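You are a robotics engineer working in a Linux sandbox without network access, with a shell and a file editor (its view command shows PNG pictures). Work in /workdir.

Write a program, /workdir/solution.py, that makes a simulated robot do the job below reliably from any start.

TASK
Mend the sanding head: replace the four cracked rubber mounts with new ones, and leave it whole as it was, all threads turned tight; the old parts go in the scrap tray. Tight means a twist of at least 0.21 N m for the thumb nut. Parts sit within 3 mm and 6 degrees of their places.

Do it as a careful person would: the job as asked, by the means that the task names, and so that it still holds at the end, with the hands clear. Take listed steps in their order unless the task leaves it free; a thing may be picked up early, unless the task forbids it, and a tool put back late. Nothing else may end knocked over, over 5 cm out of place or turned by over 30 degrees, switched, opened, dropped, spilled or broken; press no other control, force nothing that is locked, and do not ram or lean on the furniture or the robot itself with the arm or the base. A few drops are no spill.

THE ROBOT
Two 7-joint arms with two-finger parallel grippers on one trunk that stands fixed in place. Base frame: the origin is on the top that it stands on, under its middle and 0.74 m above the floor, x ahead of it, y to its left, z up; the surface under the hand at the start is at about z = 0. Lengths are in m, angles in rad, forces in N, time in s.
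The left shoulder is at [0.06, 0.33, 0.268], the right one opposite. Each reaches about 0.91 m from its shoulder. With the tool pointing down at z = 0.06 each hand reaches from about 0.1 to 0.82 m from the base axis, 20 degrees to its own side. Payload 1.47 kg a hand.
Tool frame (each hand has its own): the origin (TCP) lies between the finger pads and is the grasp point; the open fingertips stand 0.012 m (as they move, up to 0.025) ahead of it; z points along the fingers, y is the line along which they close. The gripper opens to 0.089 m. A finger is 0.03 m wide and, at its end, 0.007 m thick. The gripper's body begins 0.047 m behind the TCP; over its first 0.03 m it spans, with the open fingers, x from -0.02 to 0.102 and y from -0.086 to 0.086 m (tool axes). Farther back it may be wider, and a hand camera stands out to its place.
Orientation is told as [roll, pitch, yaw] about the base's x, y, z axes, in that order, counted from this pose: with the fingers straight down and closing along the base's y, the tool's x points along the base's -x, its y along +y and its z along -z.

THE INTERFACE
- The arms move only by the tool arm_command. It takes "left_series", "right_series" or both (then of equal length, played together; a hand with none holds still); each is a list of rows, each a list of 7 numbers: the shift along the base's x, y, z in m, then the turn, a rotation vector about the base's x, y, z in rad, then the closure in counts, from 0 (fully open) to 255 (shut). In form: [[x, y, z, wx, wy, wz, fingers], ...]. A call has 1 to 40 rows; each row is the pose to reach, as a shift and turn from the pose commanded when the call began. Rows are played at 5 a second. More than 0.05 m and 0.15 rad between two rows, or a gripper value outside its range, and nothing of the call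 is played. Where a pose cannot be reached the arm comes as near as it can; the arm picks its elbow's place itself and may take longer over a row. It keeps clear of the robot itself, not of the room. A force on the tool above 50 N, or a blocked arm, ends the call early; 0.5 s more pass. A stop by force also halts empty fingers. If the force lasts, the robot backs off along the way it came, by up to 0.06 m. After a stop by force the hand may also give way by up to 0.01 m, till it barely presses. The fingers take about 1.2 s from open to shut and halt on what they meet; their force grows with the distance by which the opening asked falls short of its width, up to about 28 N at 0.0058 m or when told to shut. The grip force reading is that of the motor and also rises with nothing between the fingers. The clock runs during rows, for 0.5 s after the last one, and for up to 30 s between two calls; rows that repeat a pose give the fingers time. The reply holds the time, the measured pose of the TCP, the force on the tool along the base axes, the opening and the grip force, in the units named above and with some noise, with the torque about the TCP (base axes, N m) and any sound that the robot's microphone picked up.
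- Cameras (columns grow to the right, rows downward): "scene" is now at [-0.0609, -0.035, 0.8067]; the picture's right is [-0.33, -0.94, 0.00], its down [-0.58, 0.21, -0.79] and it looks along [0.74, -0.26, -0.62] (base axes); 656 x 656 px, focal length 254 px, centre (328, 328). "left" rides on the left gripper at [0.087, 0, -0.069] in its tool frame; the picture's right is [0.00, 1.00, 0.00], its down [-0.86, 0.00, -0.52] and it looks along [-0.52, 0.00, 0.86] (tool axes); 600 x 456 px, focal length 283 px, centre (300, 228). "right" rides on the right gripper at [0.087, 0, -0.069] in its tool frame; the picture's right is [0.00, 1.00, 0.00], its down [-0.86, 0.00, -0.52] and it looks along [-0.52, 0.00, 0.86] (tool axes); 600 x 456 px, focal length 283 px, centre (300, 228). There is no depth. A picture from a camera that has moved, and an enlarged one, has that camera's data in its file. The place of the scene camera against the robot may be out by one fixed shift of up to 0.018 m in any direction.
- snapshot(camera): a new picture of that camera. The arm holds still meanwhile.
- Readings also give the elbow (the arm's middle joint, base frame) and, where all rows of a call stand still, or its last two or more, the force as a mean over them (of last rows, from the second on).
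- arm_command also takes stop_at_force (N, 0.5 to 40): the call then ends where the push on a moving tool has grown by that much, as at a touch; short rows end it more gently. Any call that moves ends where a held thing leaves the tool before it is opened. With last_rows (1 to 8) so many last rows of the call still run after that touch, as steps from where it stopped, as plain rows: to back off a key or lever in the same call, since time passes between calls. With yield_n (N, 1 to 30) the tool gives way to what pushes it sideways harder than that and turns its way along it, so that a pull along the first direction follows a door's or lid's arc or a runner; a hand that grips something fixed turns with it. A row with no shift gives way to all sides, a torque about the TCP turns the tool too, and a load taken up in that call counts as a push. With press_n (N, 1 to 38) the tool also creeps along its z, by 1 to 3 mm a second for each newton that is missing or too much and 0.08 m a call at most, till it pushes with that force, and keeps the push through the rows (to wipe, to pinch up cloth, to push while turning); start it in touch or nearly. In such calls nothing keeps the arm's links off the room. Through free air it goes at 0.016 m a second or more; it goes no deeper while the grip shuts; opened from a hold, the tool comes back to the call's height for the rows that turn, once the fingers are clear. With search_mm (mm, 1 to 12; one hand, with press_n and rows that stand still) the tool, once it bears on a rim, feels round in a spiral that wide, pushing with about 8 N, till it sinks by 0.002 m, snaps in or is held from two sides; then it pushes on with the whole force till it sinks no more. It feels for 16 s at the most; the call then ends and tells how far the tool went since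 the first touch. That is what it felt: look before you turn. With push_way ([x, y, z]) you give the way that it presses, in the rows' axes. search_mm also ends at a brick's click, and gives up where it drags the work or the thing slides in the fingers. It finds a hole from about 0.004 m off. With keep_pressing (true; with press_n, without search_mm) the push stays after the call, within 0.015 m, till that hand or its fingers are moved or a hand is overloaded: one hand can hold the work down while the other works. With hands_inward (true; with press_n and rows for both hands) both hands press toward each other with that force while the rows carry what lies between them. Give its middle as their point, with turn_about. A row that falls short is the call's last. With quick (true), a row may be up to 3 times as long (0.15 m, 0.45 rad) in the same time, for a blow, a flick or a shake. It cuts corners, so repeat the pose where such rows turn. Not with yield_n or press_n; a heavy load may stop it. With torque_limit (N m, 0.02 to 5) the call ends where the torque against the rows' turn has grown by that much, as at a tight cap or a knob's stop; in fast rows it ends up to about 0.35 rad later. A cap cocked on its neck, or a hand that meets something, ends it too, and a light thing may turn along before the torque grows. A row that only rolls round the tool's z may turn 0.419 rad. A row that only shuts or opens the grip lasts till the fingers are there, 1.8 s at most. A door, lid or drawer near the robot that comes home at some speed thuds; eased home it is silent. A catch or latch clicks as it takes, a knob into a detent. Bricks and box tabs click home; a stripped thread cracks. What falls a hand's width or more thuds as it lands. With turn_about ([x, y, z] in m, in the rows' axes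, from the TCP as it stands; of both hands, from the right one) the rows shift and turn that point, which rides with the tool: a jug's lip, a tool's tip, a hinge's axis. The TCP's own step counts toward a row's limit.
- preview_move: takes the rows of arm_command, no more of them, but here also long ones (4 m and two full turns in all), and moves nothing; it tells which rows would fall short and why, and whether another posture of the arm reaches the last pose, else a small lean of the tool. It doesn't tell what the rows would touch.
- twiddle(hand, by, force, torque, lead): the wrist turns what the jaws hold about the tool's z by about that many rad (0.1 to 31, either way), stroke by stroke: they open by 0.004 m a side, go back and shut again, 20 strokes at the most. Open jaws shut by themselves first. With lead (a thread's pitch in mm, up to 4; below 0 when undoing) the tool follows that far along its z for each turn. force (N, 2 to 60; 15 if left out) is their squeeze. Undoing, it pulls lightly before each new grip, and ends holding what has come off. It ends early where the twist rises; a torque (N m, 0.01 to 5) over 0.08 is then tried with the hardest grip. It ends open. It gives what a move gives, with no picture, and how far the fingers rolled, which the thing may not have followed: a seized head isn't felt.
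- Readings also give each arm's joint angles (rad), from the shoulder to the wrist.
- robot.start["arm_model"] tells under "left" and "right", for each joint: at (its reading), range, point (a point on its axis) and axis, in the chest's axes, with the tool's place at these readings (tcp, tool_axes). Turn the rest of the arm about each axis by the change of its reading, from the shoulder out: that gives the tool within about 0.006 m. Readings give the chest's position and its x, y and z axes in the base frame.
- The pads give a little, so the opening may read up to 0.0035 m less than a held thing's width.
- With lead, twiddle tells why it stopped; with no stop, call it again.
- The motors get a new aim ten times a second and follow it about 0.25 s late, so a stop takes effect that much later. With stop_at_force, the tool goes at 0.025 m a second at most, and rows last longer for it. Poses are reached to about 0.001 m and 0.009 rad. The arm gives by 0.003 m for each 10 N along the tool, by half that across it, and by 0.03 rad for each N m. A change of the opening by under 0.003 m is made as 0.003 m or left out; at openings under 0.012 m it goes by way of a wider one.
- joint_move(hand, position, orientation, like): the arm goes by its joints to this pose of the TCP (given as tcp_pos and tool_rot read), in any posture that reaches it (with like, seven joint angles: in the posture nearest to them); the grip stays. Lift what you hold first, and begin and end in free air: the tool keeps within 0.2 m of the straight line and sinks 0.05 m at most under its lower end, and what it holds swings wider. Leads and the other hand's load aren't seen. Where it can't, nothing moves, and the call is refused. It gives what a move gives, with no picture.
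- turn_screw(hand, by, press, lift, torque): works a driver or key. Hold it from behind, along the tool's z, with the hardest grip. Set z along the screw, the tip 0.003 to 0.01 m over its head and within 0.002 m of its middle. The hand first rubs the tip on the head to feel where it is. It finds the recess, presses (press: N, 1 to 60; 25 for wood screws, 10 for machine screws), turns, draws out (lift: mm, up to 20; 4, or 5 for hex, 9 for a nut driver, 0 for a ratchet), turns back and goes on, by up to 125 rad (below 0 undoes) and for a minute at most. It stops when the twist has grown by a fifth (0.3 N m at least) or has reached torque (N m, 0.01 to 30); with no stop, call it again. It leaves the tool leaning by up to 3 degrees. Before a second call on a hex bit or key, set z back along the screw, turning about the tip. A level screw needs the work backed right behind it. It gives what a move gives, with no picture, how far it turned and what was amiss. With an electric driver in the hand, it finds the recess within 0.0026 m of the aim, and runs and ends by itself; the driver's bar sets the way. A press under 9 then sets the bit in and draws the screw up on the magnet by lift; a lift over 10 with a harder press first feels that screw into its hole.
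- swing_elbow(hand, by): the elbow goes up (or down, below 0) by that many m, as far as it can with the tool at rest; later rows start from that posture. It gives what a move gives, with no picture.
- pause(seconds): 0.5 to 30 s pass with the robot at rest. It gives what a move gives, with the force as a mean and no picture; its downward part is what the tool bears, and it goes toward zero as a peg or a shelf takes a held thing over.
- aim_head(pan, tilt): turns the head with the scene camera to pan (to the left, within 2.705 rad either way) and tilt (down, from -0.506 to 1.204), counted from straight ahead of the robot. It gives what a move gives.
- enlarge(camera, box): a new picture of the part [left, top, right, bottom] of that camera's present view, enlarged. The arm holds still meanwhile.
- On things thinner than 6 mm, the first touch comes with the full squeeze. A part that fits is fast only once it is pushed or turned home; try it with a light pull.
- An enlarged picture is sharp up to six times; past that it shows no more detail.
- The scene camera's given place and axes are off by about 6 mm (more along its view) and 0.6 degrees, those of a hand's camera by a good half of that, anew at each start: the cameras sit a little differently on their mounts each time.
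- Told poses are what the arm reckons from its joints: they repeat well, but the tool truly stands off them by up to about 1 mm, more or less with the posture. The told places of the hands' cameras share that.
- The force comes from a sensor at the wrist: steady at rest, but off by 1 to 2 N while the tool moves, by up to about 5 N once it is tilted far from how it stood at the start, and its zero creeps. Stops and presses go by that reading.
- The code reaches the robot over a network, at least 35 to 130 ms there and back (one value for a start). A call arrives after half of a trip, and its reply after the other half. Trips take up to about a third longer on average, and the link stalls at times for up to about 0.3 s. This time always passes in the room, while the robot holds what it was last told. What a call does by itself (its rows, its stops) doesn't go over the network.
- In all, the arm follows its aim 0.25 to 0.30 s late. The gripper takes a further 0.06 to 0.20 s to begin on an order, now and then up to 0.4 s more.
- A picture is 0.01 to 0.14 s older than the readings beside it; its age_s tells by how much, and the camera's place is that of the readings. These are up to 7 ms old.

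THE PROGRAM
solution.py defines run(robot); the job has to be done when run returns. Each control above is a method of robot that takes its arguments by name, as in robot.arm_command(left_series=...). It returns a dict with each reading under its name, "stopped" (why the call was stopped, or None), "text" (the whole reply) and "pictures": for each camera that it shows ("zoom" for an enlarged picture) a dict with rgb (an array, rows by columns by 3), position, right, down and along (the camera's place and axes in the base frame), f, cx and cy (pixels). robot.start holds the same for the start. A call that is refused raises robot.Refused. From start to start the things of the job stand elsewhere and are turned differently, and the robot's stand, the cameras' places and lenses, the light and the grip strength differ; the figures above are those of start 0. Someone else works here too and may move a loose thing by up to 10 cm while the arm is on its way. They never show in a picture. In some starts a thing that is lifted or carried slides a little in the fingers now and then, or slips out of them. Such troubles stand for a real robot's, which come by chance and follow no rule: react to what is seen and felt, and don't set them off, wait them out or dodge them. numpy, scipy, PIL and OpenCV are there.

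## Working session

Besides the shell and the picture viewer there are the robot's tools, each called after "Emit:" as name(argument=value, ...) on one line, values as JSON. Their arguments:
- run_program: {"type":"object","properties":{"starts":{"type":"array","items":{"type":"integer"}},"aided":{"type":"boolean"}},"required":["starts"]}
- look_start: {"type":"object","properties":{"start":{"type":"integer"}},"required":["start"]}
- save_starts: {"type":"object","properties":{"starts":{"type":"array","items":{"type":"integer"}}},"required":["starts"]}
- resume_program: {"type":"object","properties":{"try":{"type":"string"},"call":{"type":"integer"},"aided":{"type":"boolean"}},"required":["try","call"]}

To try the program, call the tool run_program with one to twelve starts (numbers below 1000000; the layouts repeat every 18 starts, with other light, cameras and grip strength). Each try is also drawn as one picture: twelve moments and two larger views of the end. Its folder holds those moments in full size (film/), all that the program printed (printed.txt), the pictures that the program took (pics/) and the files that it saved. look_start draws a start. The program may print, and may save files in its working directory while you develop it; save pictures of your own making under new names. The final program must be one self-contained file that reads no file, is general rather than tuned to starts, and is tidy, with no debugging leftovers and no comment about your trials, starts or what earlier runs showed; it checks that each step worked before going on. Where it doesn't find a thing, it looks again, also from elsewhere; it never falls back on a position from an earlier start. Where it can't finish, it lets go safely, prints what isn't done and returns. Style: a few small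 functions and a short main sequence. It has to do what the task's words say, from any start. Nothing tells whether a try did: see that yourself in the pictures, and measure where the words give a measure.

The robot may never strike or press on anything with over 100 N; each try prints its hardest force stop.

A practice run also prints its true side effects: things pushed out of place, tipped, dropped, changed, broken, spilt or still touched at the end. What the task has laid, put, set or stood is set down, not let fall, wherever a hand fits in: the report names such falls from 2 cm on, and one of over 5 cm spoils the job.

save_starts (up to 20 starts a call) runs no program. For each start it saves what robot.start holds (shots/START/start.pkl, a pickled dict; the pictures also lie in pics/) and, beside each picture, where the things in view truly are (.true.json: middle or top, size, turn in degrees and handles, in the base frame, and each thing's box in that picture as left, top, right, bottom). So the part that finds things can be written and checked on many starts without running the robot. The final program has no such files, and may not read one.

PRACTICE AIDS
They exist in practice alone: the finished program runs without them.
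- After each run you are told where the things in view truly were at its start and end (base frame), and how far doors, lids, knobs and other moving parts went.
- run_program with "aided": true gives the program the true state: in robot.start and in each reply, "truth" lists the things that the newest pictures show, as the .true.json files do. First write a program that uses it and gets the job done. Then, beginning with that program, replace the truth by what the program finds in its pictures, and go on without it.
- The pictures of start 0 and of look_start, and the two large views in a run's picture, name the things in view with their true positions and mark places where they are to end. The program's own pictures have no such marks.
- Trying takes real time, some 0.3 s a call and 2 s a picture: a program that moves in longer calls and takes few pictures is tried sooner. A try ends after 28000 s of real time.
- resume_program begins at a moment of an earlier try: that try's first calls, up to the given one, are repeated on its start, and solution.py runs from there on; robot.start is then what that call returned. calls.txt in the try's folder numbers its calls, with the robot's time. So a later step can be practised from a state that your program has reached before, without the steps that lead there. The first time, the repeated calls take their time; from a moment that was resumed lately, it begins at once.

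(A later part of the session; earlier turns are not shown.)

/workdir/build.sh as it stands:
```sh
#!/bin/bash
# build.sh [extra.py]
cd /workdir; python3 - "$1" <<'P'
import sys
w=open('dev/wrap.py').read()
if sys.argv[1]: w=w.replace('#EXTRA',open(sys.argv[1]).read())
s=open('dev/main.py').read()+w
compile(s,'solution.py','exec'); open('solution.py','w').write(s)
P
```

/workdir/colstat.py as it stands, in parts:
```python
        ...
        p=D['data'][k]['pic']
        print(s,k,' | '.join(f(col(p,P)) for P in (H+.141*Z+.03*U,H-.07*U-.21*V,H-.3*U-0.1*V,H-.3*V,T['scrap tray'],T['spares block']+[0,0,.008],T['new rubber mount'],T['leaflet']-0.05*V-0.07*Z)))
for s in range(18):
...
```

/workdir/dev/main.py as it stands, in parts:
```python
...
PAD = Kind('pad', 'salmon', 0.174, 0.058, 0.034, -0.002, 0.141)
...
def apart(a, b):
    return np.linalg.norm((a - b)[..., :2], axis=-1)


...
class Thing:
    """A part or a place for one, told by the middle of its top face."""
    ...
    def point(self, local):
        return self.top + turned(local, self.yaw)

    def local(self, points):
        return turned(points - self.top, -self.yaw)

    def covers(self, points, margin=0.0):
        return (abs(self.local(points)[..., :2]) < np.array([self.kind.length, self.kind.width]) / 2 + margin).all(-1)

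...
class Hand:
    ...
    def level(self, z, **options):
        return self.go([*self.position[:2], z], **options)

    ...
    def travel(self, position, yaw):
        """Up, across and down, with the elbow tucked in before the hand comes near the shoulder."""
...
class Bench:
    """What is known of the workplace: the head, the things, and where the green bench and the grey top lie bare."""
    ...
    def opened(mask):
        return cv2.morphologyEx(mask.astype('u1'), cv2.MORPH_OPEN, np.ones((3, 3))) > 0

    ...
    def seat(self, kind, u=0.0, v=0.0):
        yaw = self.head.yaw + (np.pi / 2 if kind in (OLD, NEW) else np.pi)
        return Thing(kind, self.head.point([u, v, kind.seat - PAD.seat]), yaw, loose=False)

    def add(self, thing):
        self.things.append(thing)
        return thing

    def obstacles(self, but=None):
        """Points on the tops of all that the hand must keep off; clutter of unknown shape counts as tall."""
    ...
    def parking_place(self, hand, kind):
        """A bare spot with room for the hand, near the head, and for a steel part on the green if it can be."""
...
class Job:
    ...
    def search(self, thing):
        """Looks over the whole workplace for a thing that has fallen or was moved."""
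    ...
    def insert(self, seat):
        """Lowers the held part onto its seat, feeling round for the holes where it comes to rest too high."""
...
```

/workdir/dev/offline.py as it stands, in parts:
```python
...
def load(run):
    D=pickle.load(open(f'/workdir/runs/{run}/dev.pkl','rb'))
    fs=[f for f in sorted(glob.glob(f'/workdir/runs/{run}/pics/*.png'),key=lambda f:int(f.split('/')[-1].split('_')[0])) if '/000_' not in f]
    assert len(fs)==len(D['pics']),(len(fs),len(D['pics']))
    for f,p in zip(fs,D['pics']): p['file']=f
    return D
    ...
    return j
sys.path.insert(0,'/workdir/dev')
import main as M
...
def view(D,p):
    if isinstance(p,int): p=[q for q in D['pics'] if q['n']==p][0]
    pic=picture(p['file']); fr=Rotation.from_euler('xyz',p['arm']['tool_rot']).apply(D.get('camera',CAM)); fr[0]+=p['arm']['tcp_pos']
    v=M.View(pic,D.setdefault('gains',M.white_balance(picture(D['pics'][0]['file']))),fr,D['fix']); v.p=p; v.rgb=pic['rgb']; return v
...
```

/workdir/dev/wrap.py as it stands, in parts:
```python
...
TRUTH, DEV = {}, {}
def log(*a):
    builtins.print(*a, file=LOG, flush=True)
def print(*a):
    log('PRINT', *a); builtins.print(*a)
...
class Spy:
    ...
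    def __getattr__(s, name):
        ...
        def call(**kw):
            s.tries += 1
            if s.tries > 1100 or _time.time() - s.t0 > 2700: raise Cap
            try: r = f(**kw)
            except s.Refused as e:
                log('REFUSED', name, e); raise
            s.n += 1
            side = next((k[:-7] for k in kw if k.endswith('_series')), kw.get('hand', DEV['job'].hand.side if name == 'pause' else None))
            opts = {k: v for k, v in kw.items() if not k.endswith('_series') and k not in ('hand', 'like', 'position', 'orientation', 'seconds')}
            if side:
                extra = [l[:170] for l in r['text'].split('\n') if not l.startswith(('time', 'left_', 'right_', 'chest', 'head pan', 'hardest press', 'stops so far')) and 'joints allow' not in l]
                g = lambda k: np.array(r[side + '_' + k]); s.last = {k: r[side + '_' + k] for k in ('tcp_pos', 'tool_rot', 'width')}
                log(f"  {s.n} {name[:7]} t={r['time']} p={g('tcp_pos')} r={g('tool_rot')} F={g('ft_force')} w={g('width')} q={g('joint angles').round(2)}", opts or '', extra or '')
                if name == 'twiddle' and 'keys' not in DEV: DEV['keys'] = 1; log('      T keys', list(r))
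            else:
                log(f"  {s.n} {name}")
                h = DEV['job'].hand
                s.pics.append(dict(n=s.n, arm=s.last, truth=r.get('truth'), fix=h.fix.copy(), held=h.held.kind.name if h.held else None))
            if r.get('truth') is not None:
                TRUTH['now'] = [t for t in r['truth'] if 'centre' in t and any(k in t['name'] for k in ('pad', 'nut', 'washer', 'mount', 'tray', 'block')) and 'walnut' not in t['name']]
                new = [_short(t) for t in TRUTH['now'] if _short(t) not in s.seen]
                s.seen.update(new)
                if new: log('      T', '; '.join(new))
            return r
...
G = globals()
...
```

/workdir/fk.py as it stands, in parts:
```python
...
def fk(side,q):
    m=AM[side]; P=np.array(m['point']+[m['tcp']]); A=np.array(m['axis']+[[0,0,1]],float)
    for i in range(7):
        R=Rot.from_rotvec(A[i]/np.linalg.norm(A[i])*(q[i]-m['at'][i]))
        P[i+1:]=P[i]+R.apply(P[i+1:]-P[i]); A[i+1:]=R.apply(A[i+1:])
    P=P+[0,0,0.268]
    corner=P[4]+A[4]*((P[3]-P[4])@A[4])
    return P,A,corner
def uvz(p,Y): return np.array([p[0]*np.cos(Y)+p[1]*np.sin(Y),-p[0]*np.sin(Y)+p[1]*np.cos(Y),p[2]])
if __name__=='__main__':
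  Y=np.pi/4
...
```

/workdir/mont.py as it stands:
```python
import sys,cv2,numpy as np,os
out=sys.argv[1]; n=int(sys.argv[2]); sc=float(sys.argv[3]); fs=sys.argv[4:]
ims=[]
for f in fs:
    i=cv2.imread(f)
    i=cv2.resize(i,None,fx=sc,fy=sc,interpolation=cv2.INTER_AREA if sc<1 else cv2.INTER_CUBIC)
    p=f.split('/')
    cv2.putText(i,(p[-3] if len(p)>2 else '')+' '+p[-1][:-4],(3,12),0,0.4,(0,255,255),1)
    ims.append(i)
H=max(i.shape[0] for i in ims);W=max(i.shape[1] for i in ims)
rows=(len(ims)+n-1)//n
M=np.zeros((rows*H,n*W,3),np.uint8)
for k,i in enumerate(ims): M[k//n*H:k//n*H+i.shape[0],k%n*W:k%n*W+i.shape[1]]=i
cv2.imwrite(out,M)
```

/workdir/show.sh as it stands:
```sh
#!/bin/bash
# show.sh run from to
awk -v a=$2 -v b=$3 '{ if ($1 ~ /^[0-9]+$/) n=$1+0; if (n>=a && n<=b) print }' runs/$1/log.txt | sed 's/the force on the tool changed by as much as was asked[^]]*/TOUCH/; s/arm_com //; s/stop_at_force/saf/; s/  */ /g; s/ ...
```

```bash
cd /workdir; ./show.sh 018_start27 60 69 260 | grep "^ T" | cut -c1-200; grep -h "^head" runs/018*/log.txt | cut -c1-170; ./show.sh 018_start22 277 284 170 | sed 's/q=\[[^]]*\]//'; ./show.sh 018_start32 276 281 170 | sed 's/q=\[[^]]*\]//'; grep -h twiddle runs/018_start{18,22,36,37,32}/log.txt | sed 's/q=\[[^]]*\]//; s/F=\[[^]]*\]//; s/r=\[[^]]*\]//; s/  */ /g' | cut -c1-190
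```

```text
 T keys ['stopped', 'text', 'time', 'left_tcp_pos', 'left_tool_rot', 'left_ft_force', 'left_mean force', 'left_ft_torque', 'left_width', 'left_grip_force', 'left_joint angles', 'left_elbow', 'right_tc
 T thick was [0.484, 0.435, 0.117] y45.0 t0; thumb nut [0.484, 0.435, 0.133] y-63.0 t0
head [ 0.506  -0.4148  0.141 ] -45.04 err [ 0.  -0.8] yaw -0.0 tilt 0 share 0.88 fix [ 0.0037 -0.0036 -0.0001  0.006  -0.0124  0.0028] guess off 0.005
head [0.4845 0.4349 0.141 ] 44.91 err [ 0.5 -0.1] yaw -0.1 tilt 0 share 0.95 fix [0.0022 0.0015 0.0028 0.0048 0.0001 0.002 ] guess off 0.007
head [ 0.506  -0.4136  0.141 ] -44.74 err [0.  0.4] yaw 0.3 tilt 0 share 0.74 fix [ 0.0016 -0.0015  0.0021  0.0122  0.008   0.008 ] guess off 0.003
head [ 0.5059 -0.4139  0.141 ] -44.8 err [-0.1  0.1] yaw 0.2 tilt 0 share 0.92 fix [-0.0021 -0.0008 -0.0031 -0.0024 -0.0022  0.005 ] guess off 0.003
head [0.4842 0.4348 0.141 ] 44.87 err [ 0.2 -0.2] yaw -0.1 tilt 0 share 0.89 fix [ 0.0015 -0.001   0.0074 -0.0001  0.0002 -0.0019] guess off 0.002
head [ 0.5057 -0.414   0.141 ] -45.04 err [-0.3  0. ] yaw -0.0 tilt 0 share 0.94 fix [ 0.0007 -0.0006  0.002  -0.0056 -0.0076  0.0034] guess off 0.155
head [0.4843 0.4354 0.141 ] 44.98 err [0.3 0.4] yaw -0.0 tilt 0 share 0.93 fix [-0.0002 -0.0032  0.0002 -0.0027  0.0026  0.0012] guess off 0.002
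head [ 0.4702 -0.3782  0.141 ] -44.53 err [ 0.2 -0.2] yaw 0.5 tilt 0 share 0.89 fix [ 0.0001 -0.0011 -0.0065  0.0024  0.0095  0.0061] guess off 0.004
head [0.4844 0.4346 0.141 ] 44.98 err [ 0.4 -0.4] yaw -0.0 tilt 0 share 0.91 fix [ 0.0029  0.0026 -0.0008  0.0057  0.0054 -0.0076] guess off 0.004
head [ 0.5055 -0.4139  0.141 ] -45.02 err [-0.5  0.1] yaw -0.0 tilt 0 share 0.91 fix [ 0.0048 -0.0005  0.0018  0.0015  0.0101  0.0004] guess off 0.012
head [ 0.5056 -0.4133  0.141 ] -45.08 err [-0.4  0.7] yaw -0.1 tilt 0 share 0.96 fix [ 0.0038  0.0002 -0.008   0.0025  0.0002 -0.0031] guess off 0.007
head [0.4843 0.4348 0.141 ] 44.74 err [ 0.3 -0.2] yaw -0.3 tilt 0 share 0.94 fix [ 0.0031 -0.0022  0.0012 -0.0037  0.0002 -0.009 ] guess off 0.011
 277 enlarge
spot plate score 0.86 share 0.83 err [ 1.6 -0.1] yaw -0.2 tilt 0 moved 1.6
 278 t=677.1 p=[ 0.3989 -0.5304 0.1901] r=[-0.004 0. 2.351] F=[ 0. 0.1 -0.8] w=0.0  
 279 t=679.0 p=[ 0.3989 -0.5305 0.19 ] r=[-0.003 0. 2.353] F=[ 0.1 0.3 -0.9] w=0.0714  
 280 t=680.6 p=[ 0.3987 -0.5298 0.0445] r=[-0.003 -0.002 2.353] F=[0. 0.3 0. ] w=0.0714  
 T pad plate [0.441, -0.506, 0.005] y-45.0 t0
 281 t=683.0 p=[ 0.3992 -0.5308 0.0271] r=[-0.005 0. 2.353] F=[-0.6 0.4 1.7] w=0.0718  {'saf': 6} ["TOUCH]
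 T pad plate [0.445, -0.504, 0.005] y-45.0 t0
 282 t=684.0 p=[ 0.3987 -0.5313 0.0276] r=[0.002 0. 2.353] F=[0. 0.3 1. ] w=0.0714  
 283 t=686.0 p=[ 0.4026 -0.5318 0.0336] r=[0.003 0.001 2.355] F=[ 1.6 1.6 13.1] w=0.0  
 T pad plate [0.428, -0.522, 0.005] y-34.0 t0
RAISE Lost the plate is not in the fingers in pick
 284 t=688.5 p=[ 0.4024 -0.532 0.0337] r=[ 0.003 -0.002 2.355] F=[-0.1 0.6 -0.3] w=0.0718  
 T pad plate [0.434, -0.518, 0.005] y-39.0 t0
SEARCH plate
 276 t=623.0 p=[0.6016 0.3252 0.1898] r=[-0.003 -0.004 -2.361] F=[-0.3 -0.1 0.4] w=0.0719  
 277 t=624.6 p=[0.6013 0.3258 0.045 ] r=[-0.002 -0.002 -2.361] F=[-0.1 -0.4 0.2] w=0.0719  
 T pad plate [0.606, 0.37, 0.005] y45.0 t0
 278 t=626.9 p=[0.6014 0.3252 0.0278] r=[-0.003 -0.002 -2.361] F=[-0.4 -0.1 1.6] w=0.0719  {'saf': 6} ["TOUCH]
 T pad plate [0.607, 0.382, 0.005] y45.0 t0
 279 t=627.7 p=[0.6011 0.3253 0.029 ] r=[ 0.009 0.004 -2.361] F=[-0.3 -0.3 0.2] w=0.0719  
 280 t=629.7 p=[0.6015 0.327 0.0342] r=[ 0.002 0.005 -2.356] F=[-2.9 0.7 10.4] w=0.0  
 T pad plate [0.613, 0.377, 0.005] y59.0 t0
RAISE Lost the plate is not in the fingers in pick
 281 t=631.9 p=[0.6015 0.3271 0.0343] r=[ 0.003 0.002 -2.358] F=[-0.3 -0.1 0.3] w=0.0716  
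 T pad plate [0.613, 0.378, 0.005] y59.0 t0
SEARCH plate
 62 twiddle t=154.7 p=[ 0.5055 -0.4146 0.1488] w=0.042 {'by': -25, 'lead': -1.25} ['fingers rolled: -15.882', 'strokes: 6']
 63 twiddle t=228.9 p=[ 0.505 -0.4149 0.1519] w=0.042 {'by': -25, 'lead': -1.25} ['fingers rolled: -15.708', 'strokes: 6']
 64 twiddle t=273.9 p=[ 0.5051 -0.4144 0.1586] w=0.0279 {'by': -25, 'lead': -1.25} ['fingers rolled: -9.25', 'strokes: 4', 'stopped: it has come off its thread and is still held']
 325 twiddle t=768.1 p=[ 0.5065 -0.4152 0.1517] w=0.042 {'by': 25, 'lead': 1.25, 'torque': 0.3} ['fingers rolled: 18.675', 'strokes: 7']
 327 twiddle t=831.0 p=[ 0.5057 -0.4148 0.1495] w=0.042 {'by': 25, 'lead': 1.25, 'torque': 0.3} ['fingers rolled: 15.533', 'strokes: 6']
 329 twiddle t=866.7 p=[ 0.5056 -0.4146 0.1495] w=0.0424 {'by': 25, 'lead': 1.25, 'torque': 0.3} ['fingers rolled: 3.595', 'strokes: 4', 'stopped: the twist at the wrist rose to the torque a
 61 twiddle t=157.9 p=[ 0.5056 -0.4136 0.1497] w=0.0422 {'by': -25, 'lead': -1.25} ['fingers rolled: -15.725', 'strokes: 7']
 62 twiddle t=232.7 p=[ 0.5058 -0.4134 0.1528] w=0.0422 {'by': -25, 'lead': -1.25} ['fingers rolled: -15.708', 'strokes: 6']
 63 twiddle t=278.6 p=[ 0.5055 -0.4138 0.1596] w=0.0281 {'by': -25, 'lead': -1.25} ['fingers rolled: -9.425', 'strokes: 4', 'stopped: it has come off its thread and is still held']
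 348 twiddle t=854.4 p=[ 0.506 -0.4122 0.1521] w=0.0422 {'by': 25, 'lead': 1.25, 'torque': 0.3} ['fingers rolled: 17.279', 'strokes: 7']
 350 twiddle t=918.8 p=[ 0.5063 -0.4138 0.1471] w=0.0422 {'by': 25, 'lead': 1.25, 'torque': 0.3} ['fingers rolled: 16.93', 'strokes: 6']
 352 twiddle t=954.9 p=[ 0.5061 -0.4134 0.1483] w=0.0426 {'by': 25, 'lead': 1.25, 'torque': 0.3} ['fingers rolled: 3.578', 'strokes: 4', 'stopped: the twist at the wrist rose to the torque a
 59 twiddle t=152.7 p=[ 0.506 -0.4131 0.1495] w=0.0421 {'by': -25, 'lead': -1.25} ['fingers rolled: -15.882', 'strokes: 6']
 60 twiddle t=230.0 p=[ 0.5056 -0.4127 0.1526] w=0.0421 {'by': -25, 'lead': -1.25} ['fingers rolled: -15.708', 'strokes: 6']
 61 twiddle t=275.8 p=[ 0.5061 -0.4134 0.1593] w=0.0281 {'by': -25, 'lead': -1.25} ['fingers rolled: -9.425', 'strokes: 4', 'stopped: it has come off its thread and is still held']
 322 twiddle t=778.6 p=[ 0.5058 -0.4128 0.1527] w=0.0421 {'by': 25, 'lead': 1.25, 'torque': 0.3} ['fingers rolled: 18.675', 'strokes: 7']
 324 twiddle t=842.0 p=[ 0.5054 -0.4136 0.1462] w=0.0421 {'by': 25, 'lead': 1.25, 'torque': 0.3} ['fingers rolled: 15.533', 'strokes: 6']
 326 twiddle t=888.9 p=[ 0.5056 -0.413 0.1466] w=0.0424 {'by': 25, 'lead': 1.25, 'torque': 0.3} ['fingers rolled: 6.737', 'strokes: 5', 'stopped: the twist at the wrist rose to the torque as
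 57 twiddle t=157.6 p=[0.4844 0.4349 0.1503] w=0.0421 {'by': -25, 'lead': -1.25} ['fingers rolled: -15.551', 'strokes: 7']
 58 twiddle t=231.7 p=[0.4834 0.4345 0.1531] w=0.0421 {'by': -25, 'lead': -1.25} ['fingers rolled: -15.708', 'strokes: 6']
 59 twiddle t=303.1 p=[0.4839 0.4345 0.1549] w=0.0416 {'by': -25, 'lead': -1.25} ['fingers rolled: -10.507', 'strokes: 6']
 60 twiddle t=377.7 p=[0.4837 0.4345 0.1577] w=0.0421 {'by': -25, 'lead': -1.25} ['fingers rolled: -15.202', 'strokes: 7']
 61 twiddle t=432.6 p=[0.4829 0.4345 0.1644] w=0.0273 {'by': -25, 'lead': -1.25} ['fingers rolled: -9.442', 'strokes: 6', 'stopped: it has come off its thread and is still held']
 320 twiddle t=907.2 p=[0.4839 0.4348 0.1502] w=0.0411 {'by': 25, 'lead': 1.25, 'torque': 0.3} ['fingers rolled: 18.85', 'strokes: 7']
 322 twiddle t=969.1 p=[0.4844 0.4347 0.1458] w=0.0411 {'by': 25, 'lead': 1.25, 'torque': 0.3} ['fingers rolled: 15.708', 'strokes: 6']
 324 twiddle t=1004.3 p=[0.4841 0.435 0.1484] w=0.0416 {'by': 25, 'lead': 1.25, 'torque': 0.3} ['fingers rolled: 3.613', 'strokes: 4', 'stopped: the twist at the wrist rose to the torque ask
 62 twiddle t=153.9 p=[0.4843 0.4347 0.1501] w=0.042 {'by': -25, 'lead': -1.25} ['fingers rolled: -15.533', 'strokes: 6']
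 63 twiddle t=229.4 p=[0.484 0.4345 0.154 ] w=0.042 {'by': -25, 'lead': -1.25} ['fingers rolled: -14.748', 'strokes: 6']
 64 twiddle t=274.7 p=[0.4832 0.4343 0.1605] w=0.0281 {'by': -25, 'lead': -1.25} ['fingers rolled: -9.599', 'strokes: 4', 'stopped: it has come off its thread and is still held']
 343 twiddle t=789.5 p=[0.4838 0.4346 0.1508] w=0.042 {'by': 25, 'lead': 1.25, 'torque': 0.3} ['fingers rolled: 18.85', 'strokes: 7']
 345 twiddle t=852.8 p=[0.4835 0.4344 0.1443] w=0.042 {'by': 25, 'lead': 1.25, 'torque': 0.3} ['fingers rolled: 15.708', 'strokes: 6']
 347 twiddle t=889.7 p=[0.4835 0.4345 0.1457] w=0.0423 {'by': 25, 'lead': 1.25, 'torque': 0.3} ['fingers rolled: 3.194', 'strokes: 4', 'stopped: the twist at the wrist rose to the torque ask
```

```bash
cd /workdir; cat > dev/offpark.py <<'P'
import sys; sys.path.insert(0,'/workdir/dev')
from offline import *
RUNS={0:'018_start18',1:'018_start37',2:'018_start20',3:'017_start21',4:'018_start22',5:'018_start23',6:'017_start24',7:'017_start25',8:'017_start26',9:'018_start27',10:'017_start28',11:'018_start29',12:'018_start30',13:'018_start31',14:'018_start32',15:'017_start33',16:'018_start34',17:'017_start35'}
class H(M.Hand):
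    def __init__(s,side): s.side=side; s.mirror=1 if side=='left' else -1; s.shoulder=np.array([.06,.33*s.mirror,0]); s.angles=np.zeros(3)
def parts(lay):
    D=load(RUNS[lay]); head=M.Thing(M.PAD,*D['head']); views=[]
    for p in D['pics']:
        if 'zoom' in p['file']: break
        views.append(view(D,p))
    S=pickle.load(open(f'/workdir/shots/{lay}/start.pkl','rb')); side='left' if head.top[1]>0 else 'right'
    idle=np.array(S[('right' if side=='left' else 'left')+'_tcp_pos']); u,v,z=head.local(idle)
    if v<0: idle=head.point([u-.05,min(v,-.45),z])
    T={}
    for p in D['pics'][:12]:
        for t in p['truth']:
            if 'centre' in t: T.setdefault(t['name'],t)
    return D,head,views,side,idle,T
def bench(lay,idle_shift=0):
    D,head,views,side,idle,T=parts(lay)
    b=M.Bench(head,views,idle)
    tr=b.add(M.Thing(M.TRAY,[*T['scrap tray']['centre'][:2],.03],np.radians(T['scrap tray']['yaw'])))
    bl=b.add(M.Thing(M.BLOCK,[*T['spares block']['centre'][:2],.016],np.radians(T['spares block']['yaw']+90)))
    b.clutter=b.opened(b.clutter&~tr.covers(b.cells,.03)&~bl.covers(b.cells,.03))
    for k in (M.PAD,M.NUT,M.WASHER,M.PLATE): b.add(b.seat(k))
    for x in (-.0675,-.0225,.0225,.0675): b.add(M.Thing(M.NEW,bl.point([x,-.02,.024])))
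    return b,H(side),tr,bl
def draw(b,hand):
    im=np.dstack([b.grey*120,b.green*160+b.grey*80,b.grey*120]).astype('u1')
    c=b.obstacles(); i=np.round(b.head.local(c)[:,:2]/b.STEP).astype(int)+np.array(im.shape[:2])//2
    ok=(i>=0).all(1)&(i<im.shape[:2]).all(1); im[i[ok,0],i[ok,1]]=np.c_[255-np.minimum(c[ok,2],.27)*900,0*c[ok,2],255+0*c[ok,2]]
    r=M.apart(b.cells,hand.shoulder); im[(abs(r-.26)<.003)|(abs(r-.43)<.003)]=255
    return im.transpose(1,0,2)[::-1][10:135,:190]
if __name__=='__main__':
    ims=[]
    for lay in map(int,sys.argv[1].split(',')):
        b,hand,tr,bl=bench(lay); out=[]
        for k in [getattr(M,n) for n in sys.argv[2].split(',')]:
            try: p=b.add(b.parking_place(hand,k)); out.append(f"{k.name} {b.head.local(p.top)[:2]} {np.degrees(p.yaw-b.head.yaw):.0f} r{M.apart(p.top,hand.shoulder):.2f}")
            except M.Unfinished: out.append(k.name+' NONE')
        print(lay,hand.side,'; '.join(out)); im=cv2.resize(draw(b,hand),None,fx=1.7,fy=1.7,interpolation=cv2.INTER_AREA); cv2.putText(im,str(lay),(3,15),0,.5,(0,255,255)); ims.append(im)
    while len(ims)%4: ims.append(ims[0]*0)
    cv2.imwrite('/tmp/m.png',np.vstack([np.hstack(ims[i:i+4]) for i in range(0,len(ims),4)]))
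P
time python3 dev/offpark.py 0,4,5,8,11,13,16,17 PLATE,PAD,WASHER,NUT; grep -h twiddle runs/018_start{18,22,37,27,32}/log.txt | sed 's/.*q=\(\[[^]]*\]\).*\[.fingers/\1/; s/  */ /g' | cut -c1-90;  grep -h -B1 twiddle runs/018_start{18,37}/log.txt | grep arm_com | sed 's/.*q=\(\[[^]]*\]\).*/\1/'; python3 -c "
import pickle;print(pickle.load(open('shots/0/start.pkl','rb'))['arm_model']['left']['range'])"
```

```text
0 right plate [-0.06 -0.16] 180 r0.33; pad [ 0.15 -0.13] 180 r0.54; washer [ 0.01 -0.1 ] 90 r0.41; nut [-0.07 -0.1 ] 90 r0.34
4 right plate [ 0.   -0.16] 180 r0.39; pad [0.14 0.12] 180 r0.64; washer [ 0.14 -0.18] 180 r0.52; nut [-0.15  0.11] 180 r0.43
5 right plate [ 0.02 -0.16] 180 r0.41; pad NONE; washer [ 0.15 -0.16] 180 r0.54; nut [-0.12 -0.18] 180 r0.27
8 right plate [ 0.17 -0.09] 90 r0.62; pad [-0.4  0. ] 180 r0.26; washer [-0.12 -0.19] 90 r0.32; nut [-0.27 -0.01] 180 r0.29
11 right plate [-0.01 -0.16] 180 r0.38; pad [ 0.18 -0.16] 180 r0.57; washer [-0.15 -0.13] 180 r0.26; nut [0.17 0.08] 90 r0.64
13 right plate [ 0.01 -0.16] 180 r0.34; pad NONE; washer [ 0.14 -0.17] 180 r0.47; nut [ 0.01 -0.1 ] 90 r0.37
16 right plate [-0.02 -0.16] 180 r0.36; pad [0.17 0.08] 180 r0.64; washer [ 0.13 -0.18] 90 r0.51; nut [-0.15 -0.13] 180 r0.26
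17 right plate [ 0.01 -0.18] 180 r0.39; pad [-0.36  0.06] 180 r0.32; washer [ 0.01 -0.1 ] 90 r0.41; nut [0.17 0.1 ] 90 r0.65
[-0.29 0.04 0.1 2.23 -0.01 0.86 -2.7 ] rolled: -15.882', 'strokes: 6']
[-0.18 0.03 -0.02 2.24 0.02 0.86 -2.73] rolled: -15.708', 'strokes: 6']
[-0.15 0.03 -0.04 2.22 0.01 0.89 -2.55] rolled: -9.25', 'strokes: 4', 'stopped: it has com
[-1.94 -0.92 1.48 2.14 0.98 1.3 2.87] rolled: 18.675', 'strokes: 7']
[-1.94 -0.9 1.49 2.15 0.97 1.28 2.71] rolled: 15.533', 'strokes: 6']
[-1.99 -0.24 1.77 2.21 0.29 0.91 -0.04] rolled: 3.595', 'strokes: 4', 'stopped: the twist 
[-2.12 -0.12 1.92 2.23 0.16 0.87 -2.68] rolled: -15.725', 'strokes: 7']
[-2.13 -0.12 1.92 2.22 0.15 0.89 -2.69] rolled: -15.708', 'strokes: 6']
[-2.1 -0.09 1.9 2.21 0.11 0.9 -2.67] rolled: -9.425', 'strokes: 4', 'stopped: it has come 
[-1.91 -0.79 1.52 2.17 0.87 1.19 1.54] rolled: 17.279', 'strokes: 7']
[-1.94 -0.91 1.5 2.15 0.97 1.28 2.7 ] rolled: 16.93', 'strokes: 6']
[-1.98 -0.23 1.76 2.22 0.28 0.89 -0.04] rolled: 3.578', 'strokes: 4', 'stopped: the twist 
[-1.91 -0.88 1.45 2.22 0.94 1.24 2.81] rolled: -15.551', 'strokes: 7']
[-0.84 -0.03 0.6 2.3 0. 0.85 3.05] rolled: -15.708', 'strokes: 6']
[-0.34 -0.03 0.1 2.3 -0.01 0.84 -0.03] rolled: -10.507', 'strokes: 6']
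[-0.22 -0.04 -0.02 2.31 -0.01 0.85 2.56] rolled: -15.202', 'strokes: 7']
[-0.2 -0.05 -0.04 2.29 -0.01 0.88 2.56] rolled: -9.442', 'strokes: 6', 'stopped: it has co
[-0.39 -0.02 0.14 2.31 0. 0.83 -2.6 ] rolled: 18.85', 'strokes: 7']
[-0.18 0. -0.06 2.29 -0. 0.86 -2.6 ] rolled: 15.708', 'strokes: 6']
[-0.17 -0. -0.08 2.29 0.01 0.86 0.95] rolled: 3.613', 'strokes: 4', 'stopped: the twist at
[-1.91 -0.85 1.46 2.22 0.92 1.23 2.85] rolled: -15.551', 'strokes: 7']
[-0.71 -0.01 0.47 2.28 -0. 0.87 2.64] rolled: -14.853', 'strokes: 6']
[-0.3 -0.01 0.07 2.28 -0.01 0.88 -0.1 ] rolled: -10.873', 'strokes: 6']
[-0.19 -0.02 -0.05 2.28 -0.02 0.88 2.65] rolled: -15.376', 'strokes: 7']
[-0.16 -0.02 -0.08 2.27 -0.02 0.89 2.64] rolled: -12.584', 'strokes: 6']
[-0.12 -0.02 -0.12 2.26 -0.02 0.9 -1.24] rolled: -5.568', 'strokes: 7']
[-1.91 -0.84 1.46 2.22 0.91 1.22 2.83] rolled: -15.533', 'strokes: 6']
[-0.73 -0.03 0.49 2.3 0.01 0.85 2.52] rolled: -14.748', 'strokes: 6']
[-0.4 -0.04 0.17 2.29 -0.01 0.87 2.72] rolled: -9.599', 'strokes: 4', 'stopped: it has com
[-0.42 0. 0.18 2.27 0.02 0.88 -2.62] rolled: 18.85', 'strokes: 7']
[-0.19 0. -0.06 2.29 0.02 0.85 -2.63] rolled: 15.708', 'strokes: 6']
[-0.17 -0.01 -0.08 2.31 -0. 0.83 -0.06] rolled: 3.194', 'strokes: 4', 'stopped: the twist 
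[-0.54  0.06  0.35  2.23 -0.02  0.86  0.62]
[-1.93 -0.91  1.49  2.15  0.96  1.28  2.72]
[-1.9  -0.7   1.51  2.23  0.79  1.12 -0.06]
[-0.39 -0.01  0.14  2.29  0.    0.85 -2.6 ]
[-0.18 -0.01 -0.06  2.29  0.    0.85 -2.61]
[[-3.05433, 3.05433], [-2.02458, 2.05949], [-3.05433, 3.05433], [-0.05236, 3.15905], [-3.05433, 3.05433], [-1.65806, 3.10669], [-3.05433, 3.05433]]
real	0m5.287s
user	0m5.254s
sys	0m0.116s
```

View /tmp/m.png

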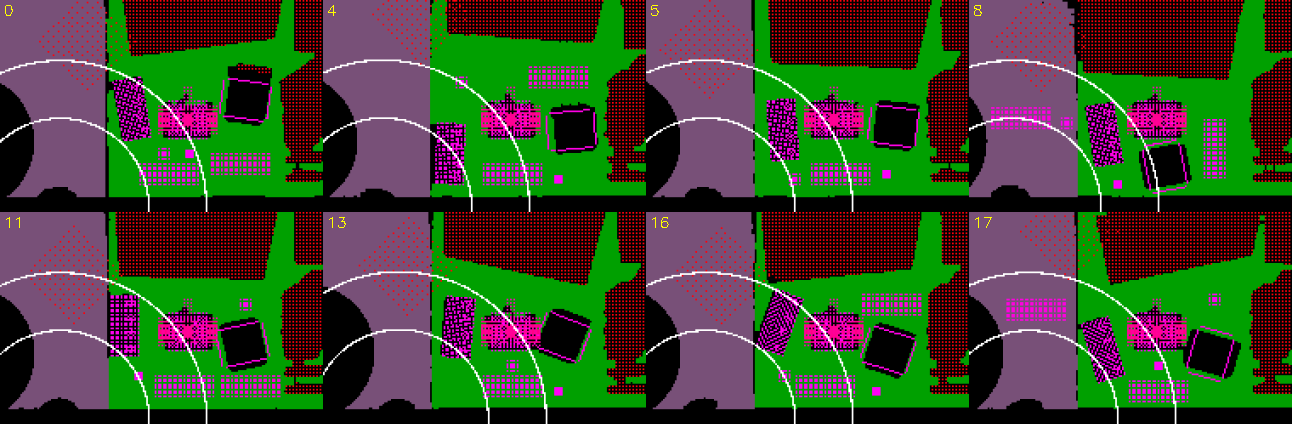

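```bash
cd /workdir; grep -A14 "^insert nut" runs/018_start32/log.txt | sed 's/q=\[[^]]*\]//; s/  */ /g' | cut -c1-150; grep -h "thumb nut" runs/018_start37/log.txt | head -3 | cut -c1-160; python3 - <<'P'
import sys; sys.path.insert(0,'.')
from fk import *
Y=np.pi/4
for tag,q in [('hit ua',[-2.32,0.57,2.3,2.44,-0.46,1.15]),('ok',[-1.93,0.36,2.01,2.19,-0.36,1.13]),('ok',[-1.96,0.33,1.79,2.21,-0.38,1.03]),('hit fa',[-0.89,-0.21,0.26,2.16,0.12,1.12]),('hit fa',[-1.225,-0.567,0.522,2.089,0.267,1.555]),('hit fa',[-0.773,-0.698,0.41,2.229,0.239,1.536]),('ok',[-0.26,-0.06,0.25,2.1,0.02,1.1]),('ok',[-0.42,-0.12,-0.16,2.17,-0.02,1.09])]:
    P,A,c=fk('left',q+[0]); h=uvz(np.array([.484,.435,0]),Y); print(tag,'sh',uvz(P[1],Y)-h,'elbow',uvz(P[3],Y)-h,'corner',uvz(c,Y)-h,'wrist',uvz(P[5],Y)-h,'tcp',uvz(P[7],Y)-h)
import pickle
for s,hd in ((0,(.506,-.414)),(4,(.506,-.414)),(5,(.506,-.414)),(11,(.506,-.414)),(13,(.47,-.378)),(16,(.506,-.414))):
    d=pickle.load(open(f'shots/{s}/start.pkl','rb')); P,A,c=fk('left',d['left_joint angles']); Y=-np.pi/4; h=uvz(np.array([*hd,0]),Y); print(s,'sh',uvz(P[1],Y)-h,'elbow',uvz(P[3],Y)-h,'corner',uvz(c,Y)-h,'wrist',uvz(P[5],Y)-h,'tcp',uvz(P[7],Y)-h)
P
python3 mont.py /tmp/m.png 3 0.7 shots/{0,5,13}/pics/000_scene.png runs/018_start30/film/11*.png
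```

```text
insert nut
 340 arm_com t=722.6 p=[0.485 0.4341 0.1905] r=[ 0. -0.003 -2.351] F=[ 0.3 -0.3 0.1] w=0.0281 
 T thumb nut [0.485, 0.435, 0.17] y135.0 t0
 341 arm_com t=723.4 p=[0.484 0.4346 0.1682] r=[ 0.002 0.003 -2.36 ] F=[ 0. 0.2 -0.4] w=0.0281 
 T thumb nut [0.484, 0.435, 0.148] y134.0 t0
 342 arm_com t=725.3 p=[0.484 0.4345 0.1541] r=[ 0.002 0.002 -2.36 ] F=[-0.2 0.4 0.5] w=0.0281 {'stop_at_force': 4} ["stopped in row 7 (left hand): th
 T thumb nut [0.484, 0.435, 0.133] y134.0 t0
 343 twiddle t=789.5 p=[0.4838 0.4346 0.1508] r=[-0.006 0.019 0.78 ] F=[-0.2 -0.1 0.2] w=0.042 {'by': 25, 'lead': 1.25, 'torque': 0.3} ['fingers rolle
 T thumb nut [0.484, 0.435, 0.13] y134.0 t0
 344 arm_com t=790.9 p=[0.4835 0.4343 0.1485] r=[-0.005 -0.003 0.78 ] F=[-0.1 -0.7 0.3] w=0.0281 {'stop_at_force': 6} 
 345 twiddle t=852.8 p=[0.4835 0.4344 0.1443] r=[-0.009 0.01 0.773] F=[ 0. -0.4 0. ] w=0.042 {'by': 25, 'lead': 1.25, 'torque': 0.3} ['fingers rolled:
 T thumb nut [0.484, 0.435, 0.127] y-46.0 t0
 346 arm_com t=855.1 p=[0.4839 0.4346 0.1476] r=[0. 0.002 0.773] F=[ 2.3 -1.4 -0.2] w=0.0281 {'stop_at_force': 6} 
 T thumb nut [0.484, 0.435, 0.127] y-45.0 t0
 347 twiddle t=889.7 p=[0.4835 0.4345 0.1457] r=[-0.002 0.011 -2.96 ] F=[ 0.1 -0.1 0.3] w=0.0423 {'by': 25, 'lead': 1.25, 'torque': 0.3} ['fingers rol
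      T thumb nut [0.559, 0.367, 0.006] y-63.0 t0
      T thumb nut [0.559, 0.367, 0.018] y-63.0 t0
      T thumb nut [0.558, 0.367, 0.169] y-63.0 t0
hit ua sh [-0.374  0.226  0.268] elbow [-0.33   0.353  0.534] corner [-0.286  0.345  0.597] wrist [-0.131  0.074  0.456] tcp [-0.093  0.009  0.209]
ok sh [-0.374  0.226  0.268] elbow [-0.297  0.281  0.55 ] corner [-0.258  0.268  0.616] wrist [-0.103 -0.001  0.472] tcp [-0.064 -0.068  0.225]
ok sh [-0.374  0.226  0.268] elbow [-0.294  0.283  0.549] corner [-0.249  0.276  0.611] wrist [-0.048  0.059  0.437] tcp [0.005 0.002 0.191]
hit fa sh [-0.374  0.226  0.268] elbow [-0.384  0.211  0.565] corner [-0.356  0.203  0.637] wrist [-0.041  0.162  0.508] tcp [0.049 0.139 0.267]
hit fa sh [-0.374  0.226  0.268] elbow [-0.471  0.151  0.54 ] corner [-0.47   0.13   0.614] wrist [-0.127  0.128  0.61 ] tcp [-0.051  0.128  0.363]
hit fa sh [-0.374  0.226  0.268] elbow [-0.526  0.207  0.523] corner [-0.532  0.188  0.598] wrist [-0.208  0.076  0.598] tcp [-0.128  0.053  0.353]
ok sh [-0.374  0.226  0.268] elbow [-0.352  0.198  0.564] corner [-0.327  0.172  0.633] wrist [-0.108 -0.04   0.477] tcp [-0.054 -0.093  0.23 ]
ok sh [-0.374  0.226  0.268] elbow [-0.356  0.227  0.565] corner [-0.32   0.221  0.634] wrist [-0.024  0.156  0.476] tcp [0.05  0.14  0.229]
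0 sh [-0.841  0.211  0.268] elbow [-0.721  0.209  0.54 ] corner [-0.705  0.208  0.616] wrist [-0.371  0.227  0.543] tcp [-0.295  0.231  0.296]
4 sh [-0.841  0.211  0.268] elbow [-0.688  0.258  0.519] corner [-0.677  0.269  0.595] wrist [-0.34   0.301  0.543] tcp [-0.265  0.308  0.296]
5 sh [-0.841  0.211  0.268] elbow [-0.753  0.353  0.514] corner [-0.739  0.394  0.578] wrist [-0.435  0.239  0.61 ] tcp [-0.367  0.205  0.364]
11 sh [-0.841  0.211  0.268] elbow [-0.751  0.075  0.517] corner [-0.731  0.039  0.583] wrist [-0.407  0.143  0.543] tcp [-0.335  0.167  0.296]
13 sh [-0.791  0.211  0.268] elbow [-0.679  0.381  0.485] corner [-0.65   0.425  0.542] wrist [-0.366  0.233  0.543] tcp [-0.303  0.191  0.296]
16 sh [-0.841  0.211  0.268] elbow [-0.711  0.354  0.494] corner [-0.682  0.395  0.553] wrist [-0.397  0.205  0.544] tcp [-0.333  0.163  0.297]
```

View /tmp/m.png

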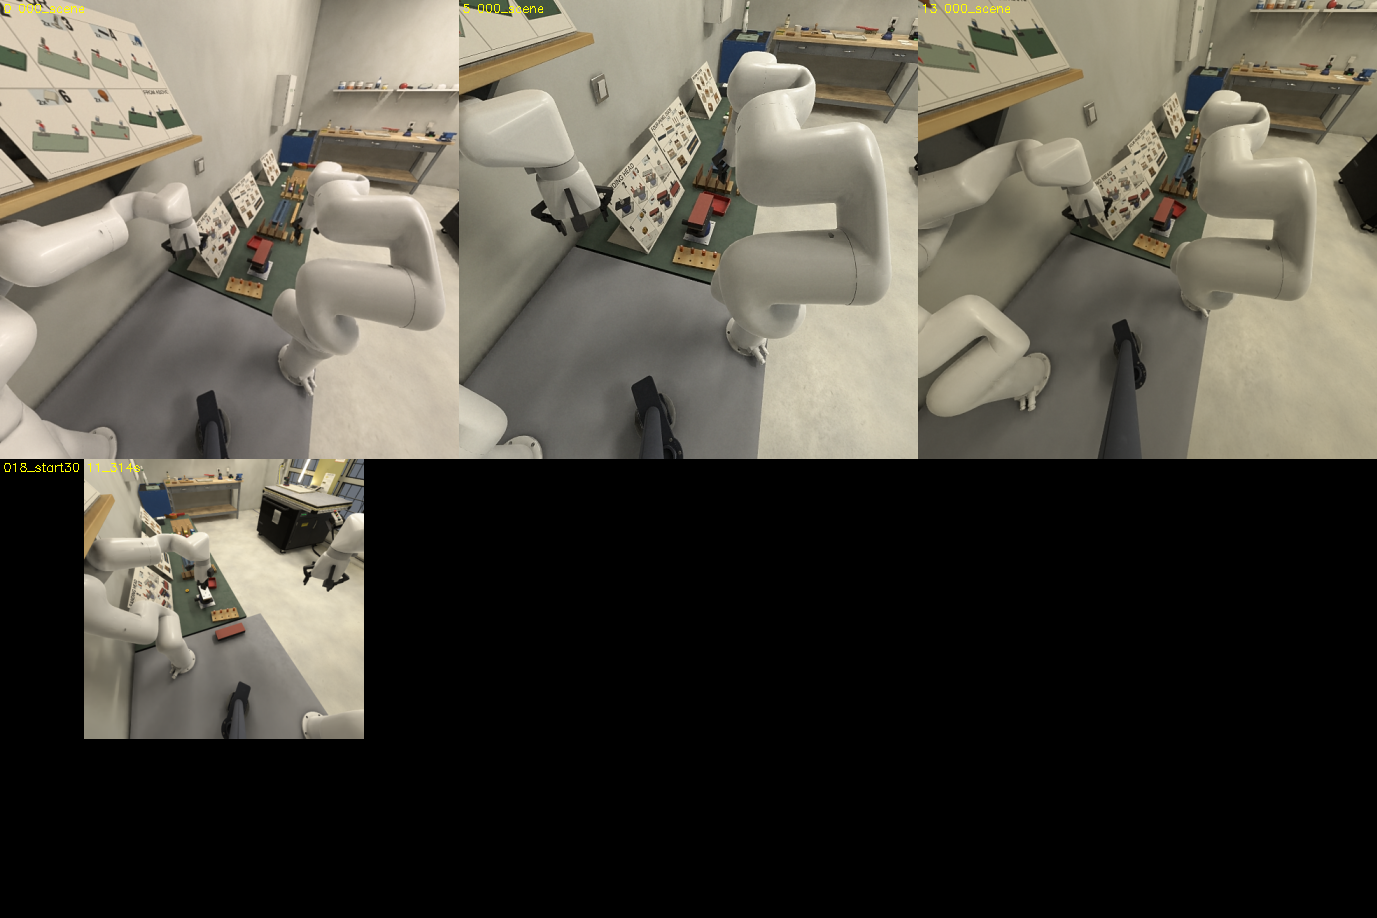

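```bash
cd /workdir; cat > /tmp/reg.py <<'P'
import re,sys,glob,numpy as np
sys.path.insert(0,'/workdir')
from fk import fk,uvz
rows=[]
for d in sorted(glob.glob('runs/017*')+glob.glob('runs/018*')):
    if int(d.split('start')[1])%18 in (0,4,5,8,11,13,16,17): continue
    prev=None
    for l in open(d+'/log.txt'):
        m=re.search(r'q=\[([^\]]*)\]',l)
        if not m: continue
        q=np.array(m.group(1).split(),float); P,A,c=fk('left',q); sh=np.array([.06,.33,0])
        dd=P[7]-sh; b=np.arctan2(dd[1],dd[0]); e=P[3]-sh; lean=-(-np.sin(b)*e[0]+np.cos(b)*e[1]); cur=(b,np.hypot(*dd[:2]),P[7][2],lean,q[6])
        if l.split()[1]=='arm_com' and prev: rows.append([*prev,*np.subtract(cur,prev)])
        prev=cur
R=np.array(rows); big=R[(abs(R[:,5])>.1)]
for lo,hi in ((-.2,0),(0,.06),(.06,.12),(.12,.18),(.18,.3)):
    for sg in (1,-1):
        s=big[(big[:,3]>lo)&(big[:,3]<=hi)&(big[:,5]*sg>0)]
        if len(s)>3: k=s[:,8]/s[:,5]; print(lo,hi,sg,len(s),'dlean/dbearing',np.percentile(k,[5,50,95]).round(2))
X=R[:,[5,6,7,9]]; w=np.linalg.lstsq(X,R[:,8],rcond=None)[0]; print(w,np.percentile(R[:,8]-X@w,[0,1,50,99,100]), R[:,3].max())
P
python3 /tmp/reg.py
cat > dev/x_prev.py <<'P'
def _run2(robot):
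    job = Job(robot); hand = job.hand
    hand.tuck_elbow = lambda: None
    head = Thing(PAD, [*job.guess.top[:2], 0.141], -np.pi / 4)
    hand.level(0.3); hand.travel(head.point([0, 0, 0.05]), head.yaw + np.pi)
    log('idle', head.local(job.idle.position), 'shoulder', head.local(hand.shoulder))
    first = True
    for turn in (0.5, 1, 1.5):
        for u in (-0.2, -0.28, -0.36, -0.44):
            out = []
            for vs in (np.arange(0.0, 0.26, 0.02), np.arange(0.0, -0.14, -0.02)):
                rows = [[*(head.point([u, v, 0.05]) - hand.position), 0, 0, (turn - 1) * np.pi, 0] for v in vs]
                t = robot.preview_move(right_series=[list(map(float, r)) for r in rows])['text']
                if first or 'once' not in DEV and 'short' in t: log(t[:600]); first = False; DEV['once'] = 1
                import re
                m = re.search(r'row (\d+): ([^;]*)', t)
                out.append(f"{vs[int(m.group(1)) - 1]:.2f} {m.group(2)[-12:]}" if m else 'ok')
            log('turn', turn, 'u', u, out)
G['run'] = _run2
P
sed -i 's/^            side = next/            if name == "preview_move": log(f"  {s.n} preview", r["text"][:150].replace("\\n", " ")); return r\n            side = next/' dev/wrap.py; ./build.sh dev/x_prev.py
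```

```text
-0.2 0 1 19 dlean/dbearing [-0.44  0.03  0.28]
-0.2 0 -1 43 dlean/dbearing [-0.69 -0.15  0.02]
0 0.06 1 17 dlean/dbearing [-0.33 -0.02  0.21]
0 0.06 -1 20 dlean/dbearing [-0.42  0.02  0.18]
0.06 0.12 1 31 dlean/dbearing [-1.44 -0.14  0.65]
0.06 0.12 -1 81 dlean/dbearing [-0.47 -0.11  0.69]
0.12 0.18 1 53 dlean/dbearing [-0.84 -0.06  0.58]
0.12 0.18 -1 92 dlean/dbearing [-0.55 -0.14  0.17]
0.18 0.3 1 121 dlean/dbearing [-0.82 -0.19  0.03]
0.18 0.3 -1 43 dlean/dbearing [-0.21 -0.    0.44]
[-0.073 -0.241 -0.016  0.027] [-0.268 -0.164  0.     0.076  0.146] 0.2916126834037965
```

Emit:
run_program(starts=[4,13,16], aided=true)

```text
start 4: the program ran to its end; ended at 8 s after 27 calls; force stops 0; side effects: none; picture: runs/019_start4/film.png
truly, at the start (base frame, m): new rubber mount middle [0.307, -0.389, 0.028], turned -47.0 degrees; new rubber mount middle [0.339, -0.359, 0.028], turned -47.0 degrees; new rubber mount middle [0.372, -0.328, 0.028], turned -47.0 degrees; pad plate middle [0.506, -0.414, 0.109], turned -45.0 degrees; sanding pad middle [0.506, -0.414, 0.124], turned -45.0 degrees; scrap tray top [0.61, -0.56, 0.004], turned -40.0 degrees; leaflet middle [0.757, -0.207, 0.133], turned -49.0 degrees; spares block middle [0.309, -0.359, 0.008], turned -47.0 degrees; scrap tray middle [0.61, -0.56, 0.015], turned -40.0 degrees
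truly, at the end (base frame, m): new rubber mount middle [0.307, -0.389, 0.028], turned -47.0 degrees; new rubber mount middle [0.339, -0.359, 0.028], turned -47.0 degrees; new rubber mount middle [0.372, -0.328, 0.028], turned -47.0 degrees; pad plate middle [0.506, -0.414, 0.109], turned -45.0 degrees; sanding pad middle [0.506, -0.414, 0.124], turned -45.0 degrees; scrap tray top [0.61, -0.56, 0.004], turned -40.0 degrees; scrap tray middle [0.61, -0.56, 0.015], turned -40.0 degrees; spares block middle [0.309, -0.359, 0.008], turned -47.0 degrees; leaflet middle [0.757, -0.207, 0.133], turned -49.0 degrees; walnut panel middle [0.732, -0.647, 0.047], turned -45.0 degrees; walnut panel middle [0.696, -0.682, 0.047], turned -45.0 degrees; panel rack middle [0.75, -0.629, 0.012], turned -45.0 degrees; cross bar middle [0.659, -0.734, 0.015], turned -45.0 degrees; cross bar middle [0.622, -0.771, 0.015], turned -45.0 degrees

start 13: the program ran to its end; ended at 6 s after 27 calls; force stops 0; side effects: none; picture: runs/019_start13/film.png
truly, at the start (base frame, m): new rubber mount middle [0.331, -0.321, 0.028], turned -50.0 degrees; new rubber mount middle [0.366, -0.292, 0.028], turned -50.0 degrees; new rubber mount middle [0.4, -0.263, 0.028], turned -50.0 degrees; new rubber mount middle [0.434, -0.233, 0.028], turned -50.0 degrees; pad plate middle [0.47, -0.378, 0.109], turned -45.0 degrees; sanding pad middle [0.47, -0.378, 0.124], turned -45.0 degrees; cracked rubber mount middle [0.414, -0.347, 0.092], turned -45.0 degrees; cracked rubber mount middle [0.439, -0.322, 0.092], turned -45.0 degrees; cracked rubber mount middle [0.501, -0.435, 0.092], turned -45.0 degrees; cracked rubber mount middle [0.527, -0.409, 0.092], turned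 -45.0 degrees; scrap tray top [0.569, -0.496, 0.004], turned 114.0 degrees; spares block middle [0.37, -0.262, 0.008], turned -50.0 degrees; leaflet middle [0.683, -0.211, 0.133], turned -56.0 degrees; scrap tray middle [0.569, -0.496, 0.015], turned 114.0 degrees
truly, at the end (base frame, m): new rubber mount middle [0.331, -0.321, 0.028], turned -50.0 degrees; new rubber mount middle [0.366, -0.292, 0.028], turned -50.0 degrees; new rubber mount middle [0.4, -0.263, 0.028], turned -50.0 degrees; new rubber mount middle [0.434, -0.233, 0.028], turned -50.0 degrees; pad plate middle [0.47, -0.378, 0.109], turned -45.0 degrees; sanding pad middle [0.47, -0.378, 0.124], turned -45.0 degrees; cracked rubber mount middle [0.414, -0.347, 0.092], turned -45.0 degrees; cracked rubber mount middle [0.439, -0.322, 0.092], turned -45.0 degrees; cracked rubber mount middle [0.527, -0.409, 0.092], turned -45.0 degrees; scrap tray middle [0.569, -0.496, 0.015], turned 114.0 degrees; spares block middle [0.37, -0.262, 0.008], turned -50.0 degrees; leaflet middle [0.683, -0.211, 0.133], turned -56.0 degrees; walnut panel middle [0.732, -0.576, 0.047], turned -45.0 degrees; walnut panel middle [0.661, -0.647, 0.047], turned -45.0 degrees; walnut panel middle [0.767, -0.541, 0.047], turned -45.0 degrees; panel rack middle [0.714, -0.594, 0.012], turned -45.0 degrees

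start 16: the program ran to its end; ended at 7 s after 27 calls; force stops 0; side effects: none; picture: runs/019_start16/film.png
truly, at the start (base frame, m): new rubber mount middle [0.359, -0.329, 0.028], turned -65.0 degrees; new rubber mount middle [0.4, -0.31, 0.028], turned -65.0 degrees; new rubber mount middle [0.441, -0.291, 0.028], turned -65.0 degrees; new rubber mount middle [0.481, -0.272, 0.028], turned -65.0 degrees; pad plate middle [0.506, -0.414, 0.109], turned -45.0 degrees; sanding pad middle [0.506, -0.414, 0.124], turned -45.0 degrees; cracked rubber mount middle [0.449, -0.383, 0.092], turned -45.0 degrees; cracked rubber mount middle [0.474, -0.357, 0.092], turned -45.0 degrees; scrap tray top [0.58, -0.565, 0.004], turned -63.0 degrees; spares block middle [0.412, -0.282, 0.008], turned -65.0 degrees; leaflet middle [0.693, -0.237, 0.133], turned -39.0 degrees
truly, at the end (base frame, m): new rubber mount middle [0.359, -0.329, 0.028], turned -65.0 degrees; new rubber mount middle [0.4, -0.31, 0.028], turned -65.0 degrees; new rubber mount middle [0.441, -0.291, 0.028], turned -65.0 degrees; new rubber mount middle [0.481, -0.272, 0.028], turned -65.0 degrees; pad plate middle [0.506, -0.414, 0.109], turned -45.0 degrees; sanding pad middle [0.506, -0.414, 0.124], turned -45.0 degrees; cracked rubber mount middle [0.449, -0.383, 0.092], turned -45.0 degrees; cracked rubber mount middle [0.474, -0.357, 0.092], turned -45.0 degrees; scrap tray top [0.58, -0.565, 0.004], turned -63.0 degrees; spares block middle [0.412, -0.282, 0.008], turned -65.0 degrees; scrap tray middle [0.58, -0.565, 0.015], turned -63.0 degrees; leaflet middle [0.693, -0.237, 0.133], turned -39.0 degrees; walnut panel middle [0.732, -0.647, 0.047], turned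 -45.0 degrees; walnut panel middle [0.767, -0.612, 0.047], turned -45.0 degrees; walnut panel middle [0.696, -0.682, 0.047], turned -45.0 degrees; walnut panel middle [0.803, -0.576, 0.047], turned -45.0 degrees
```

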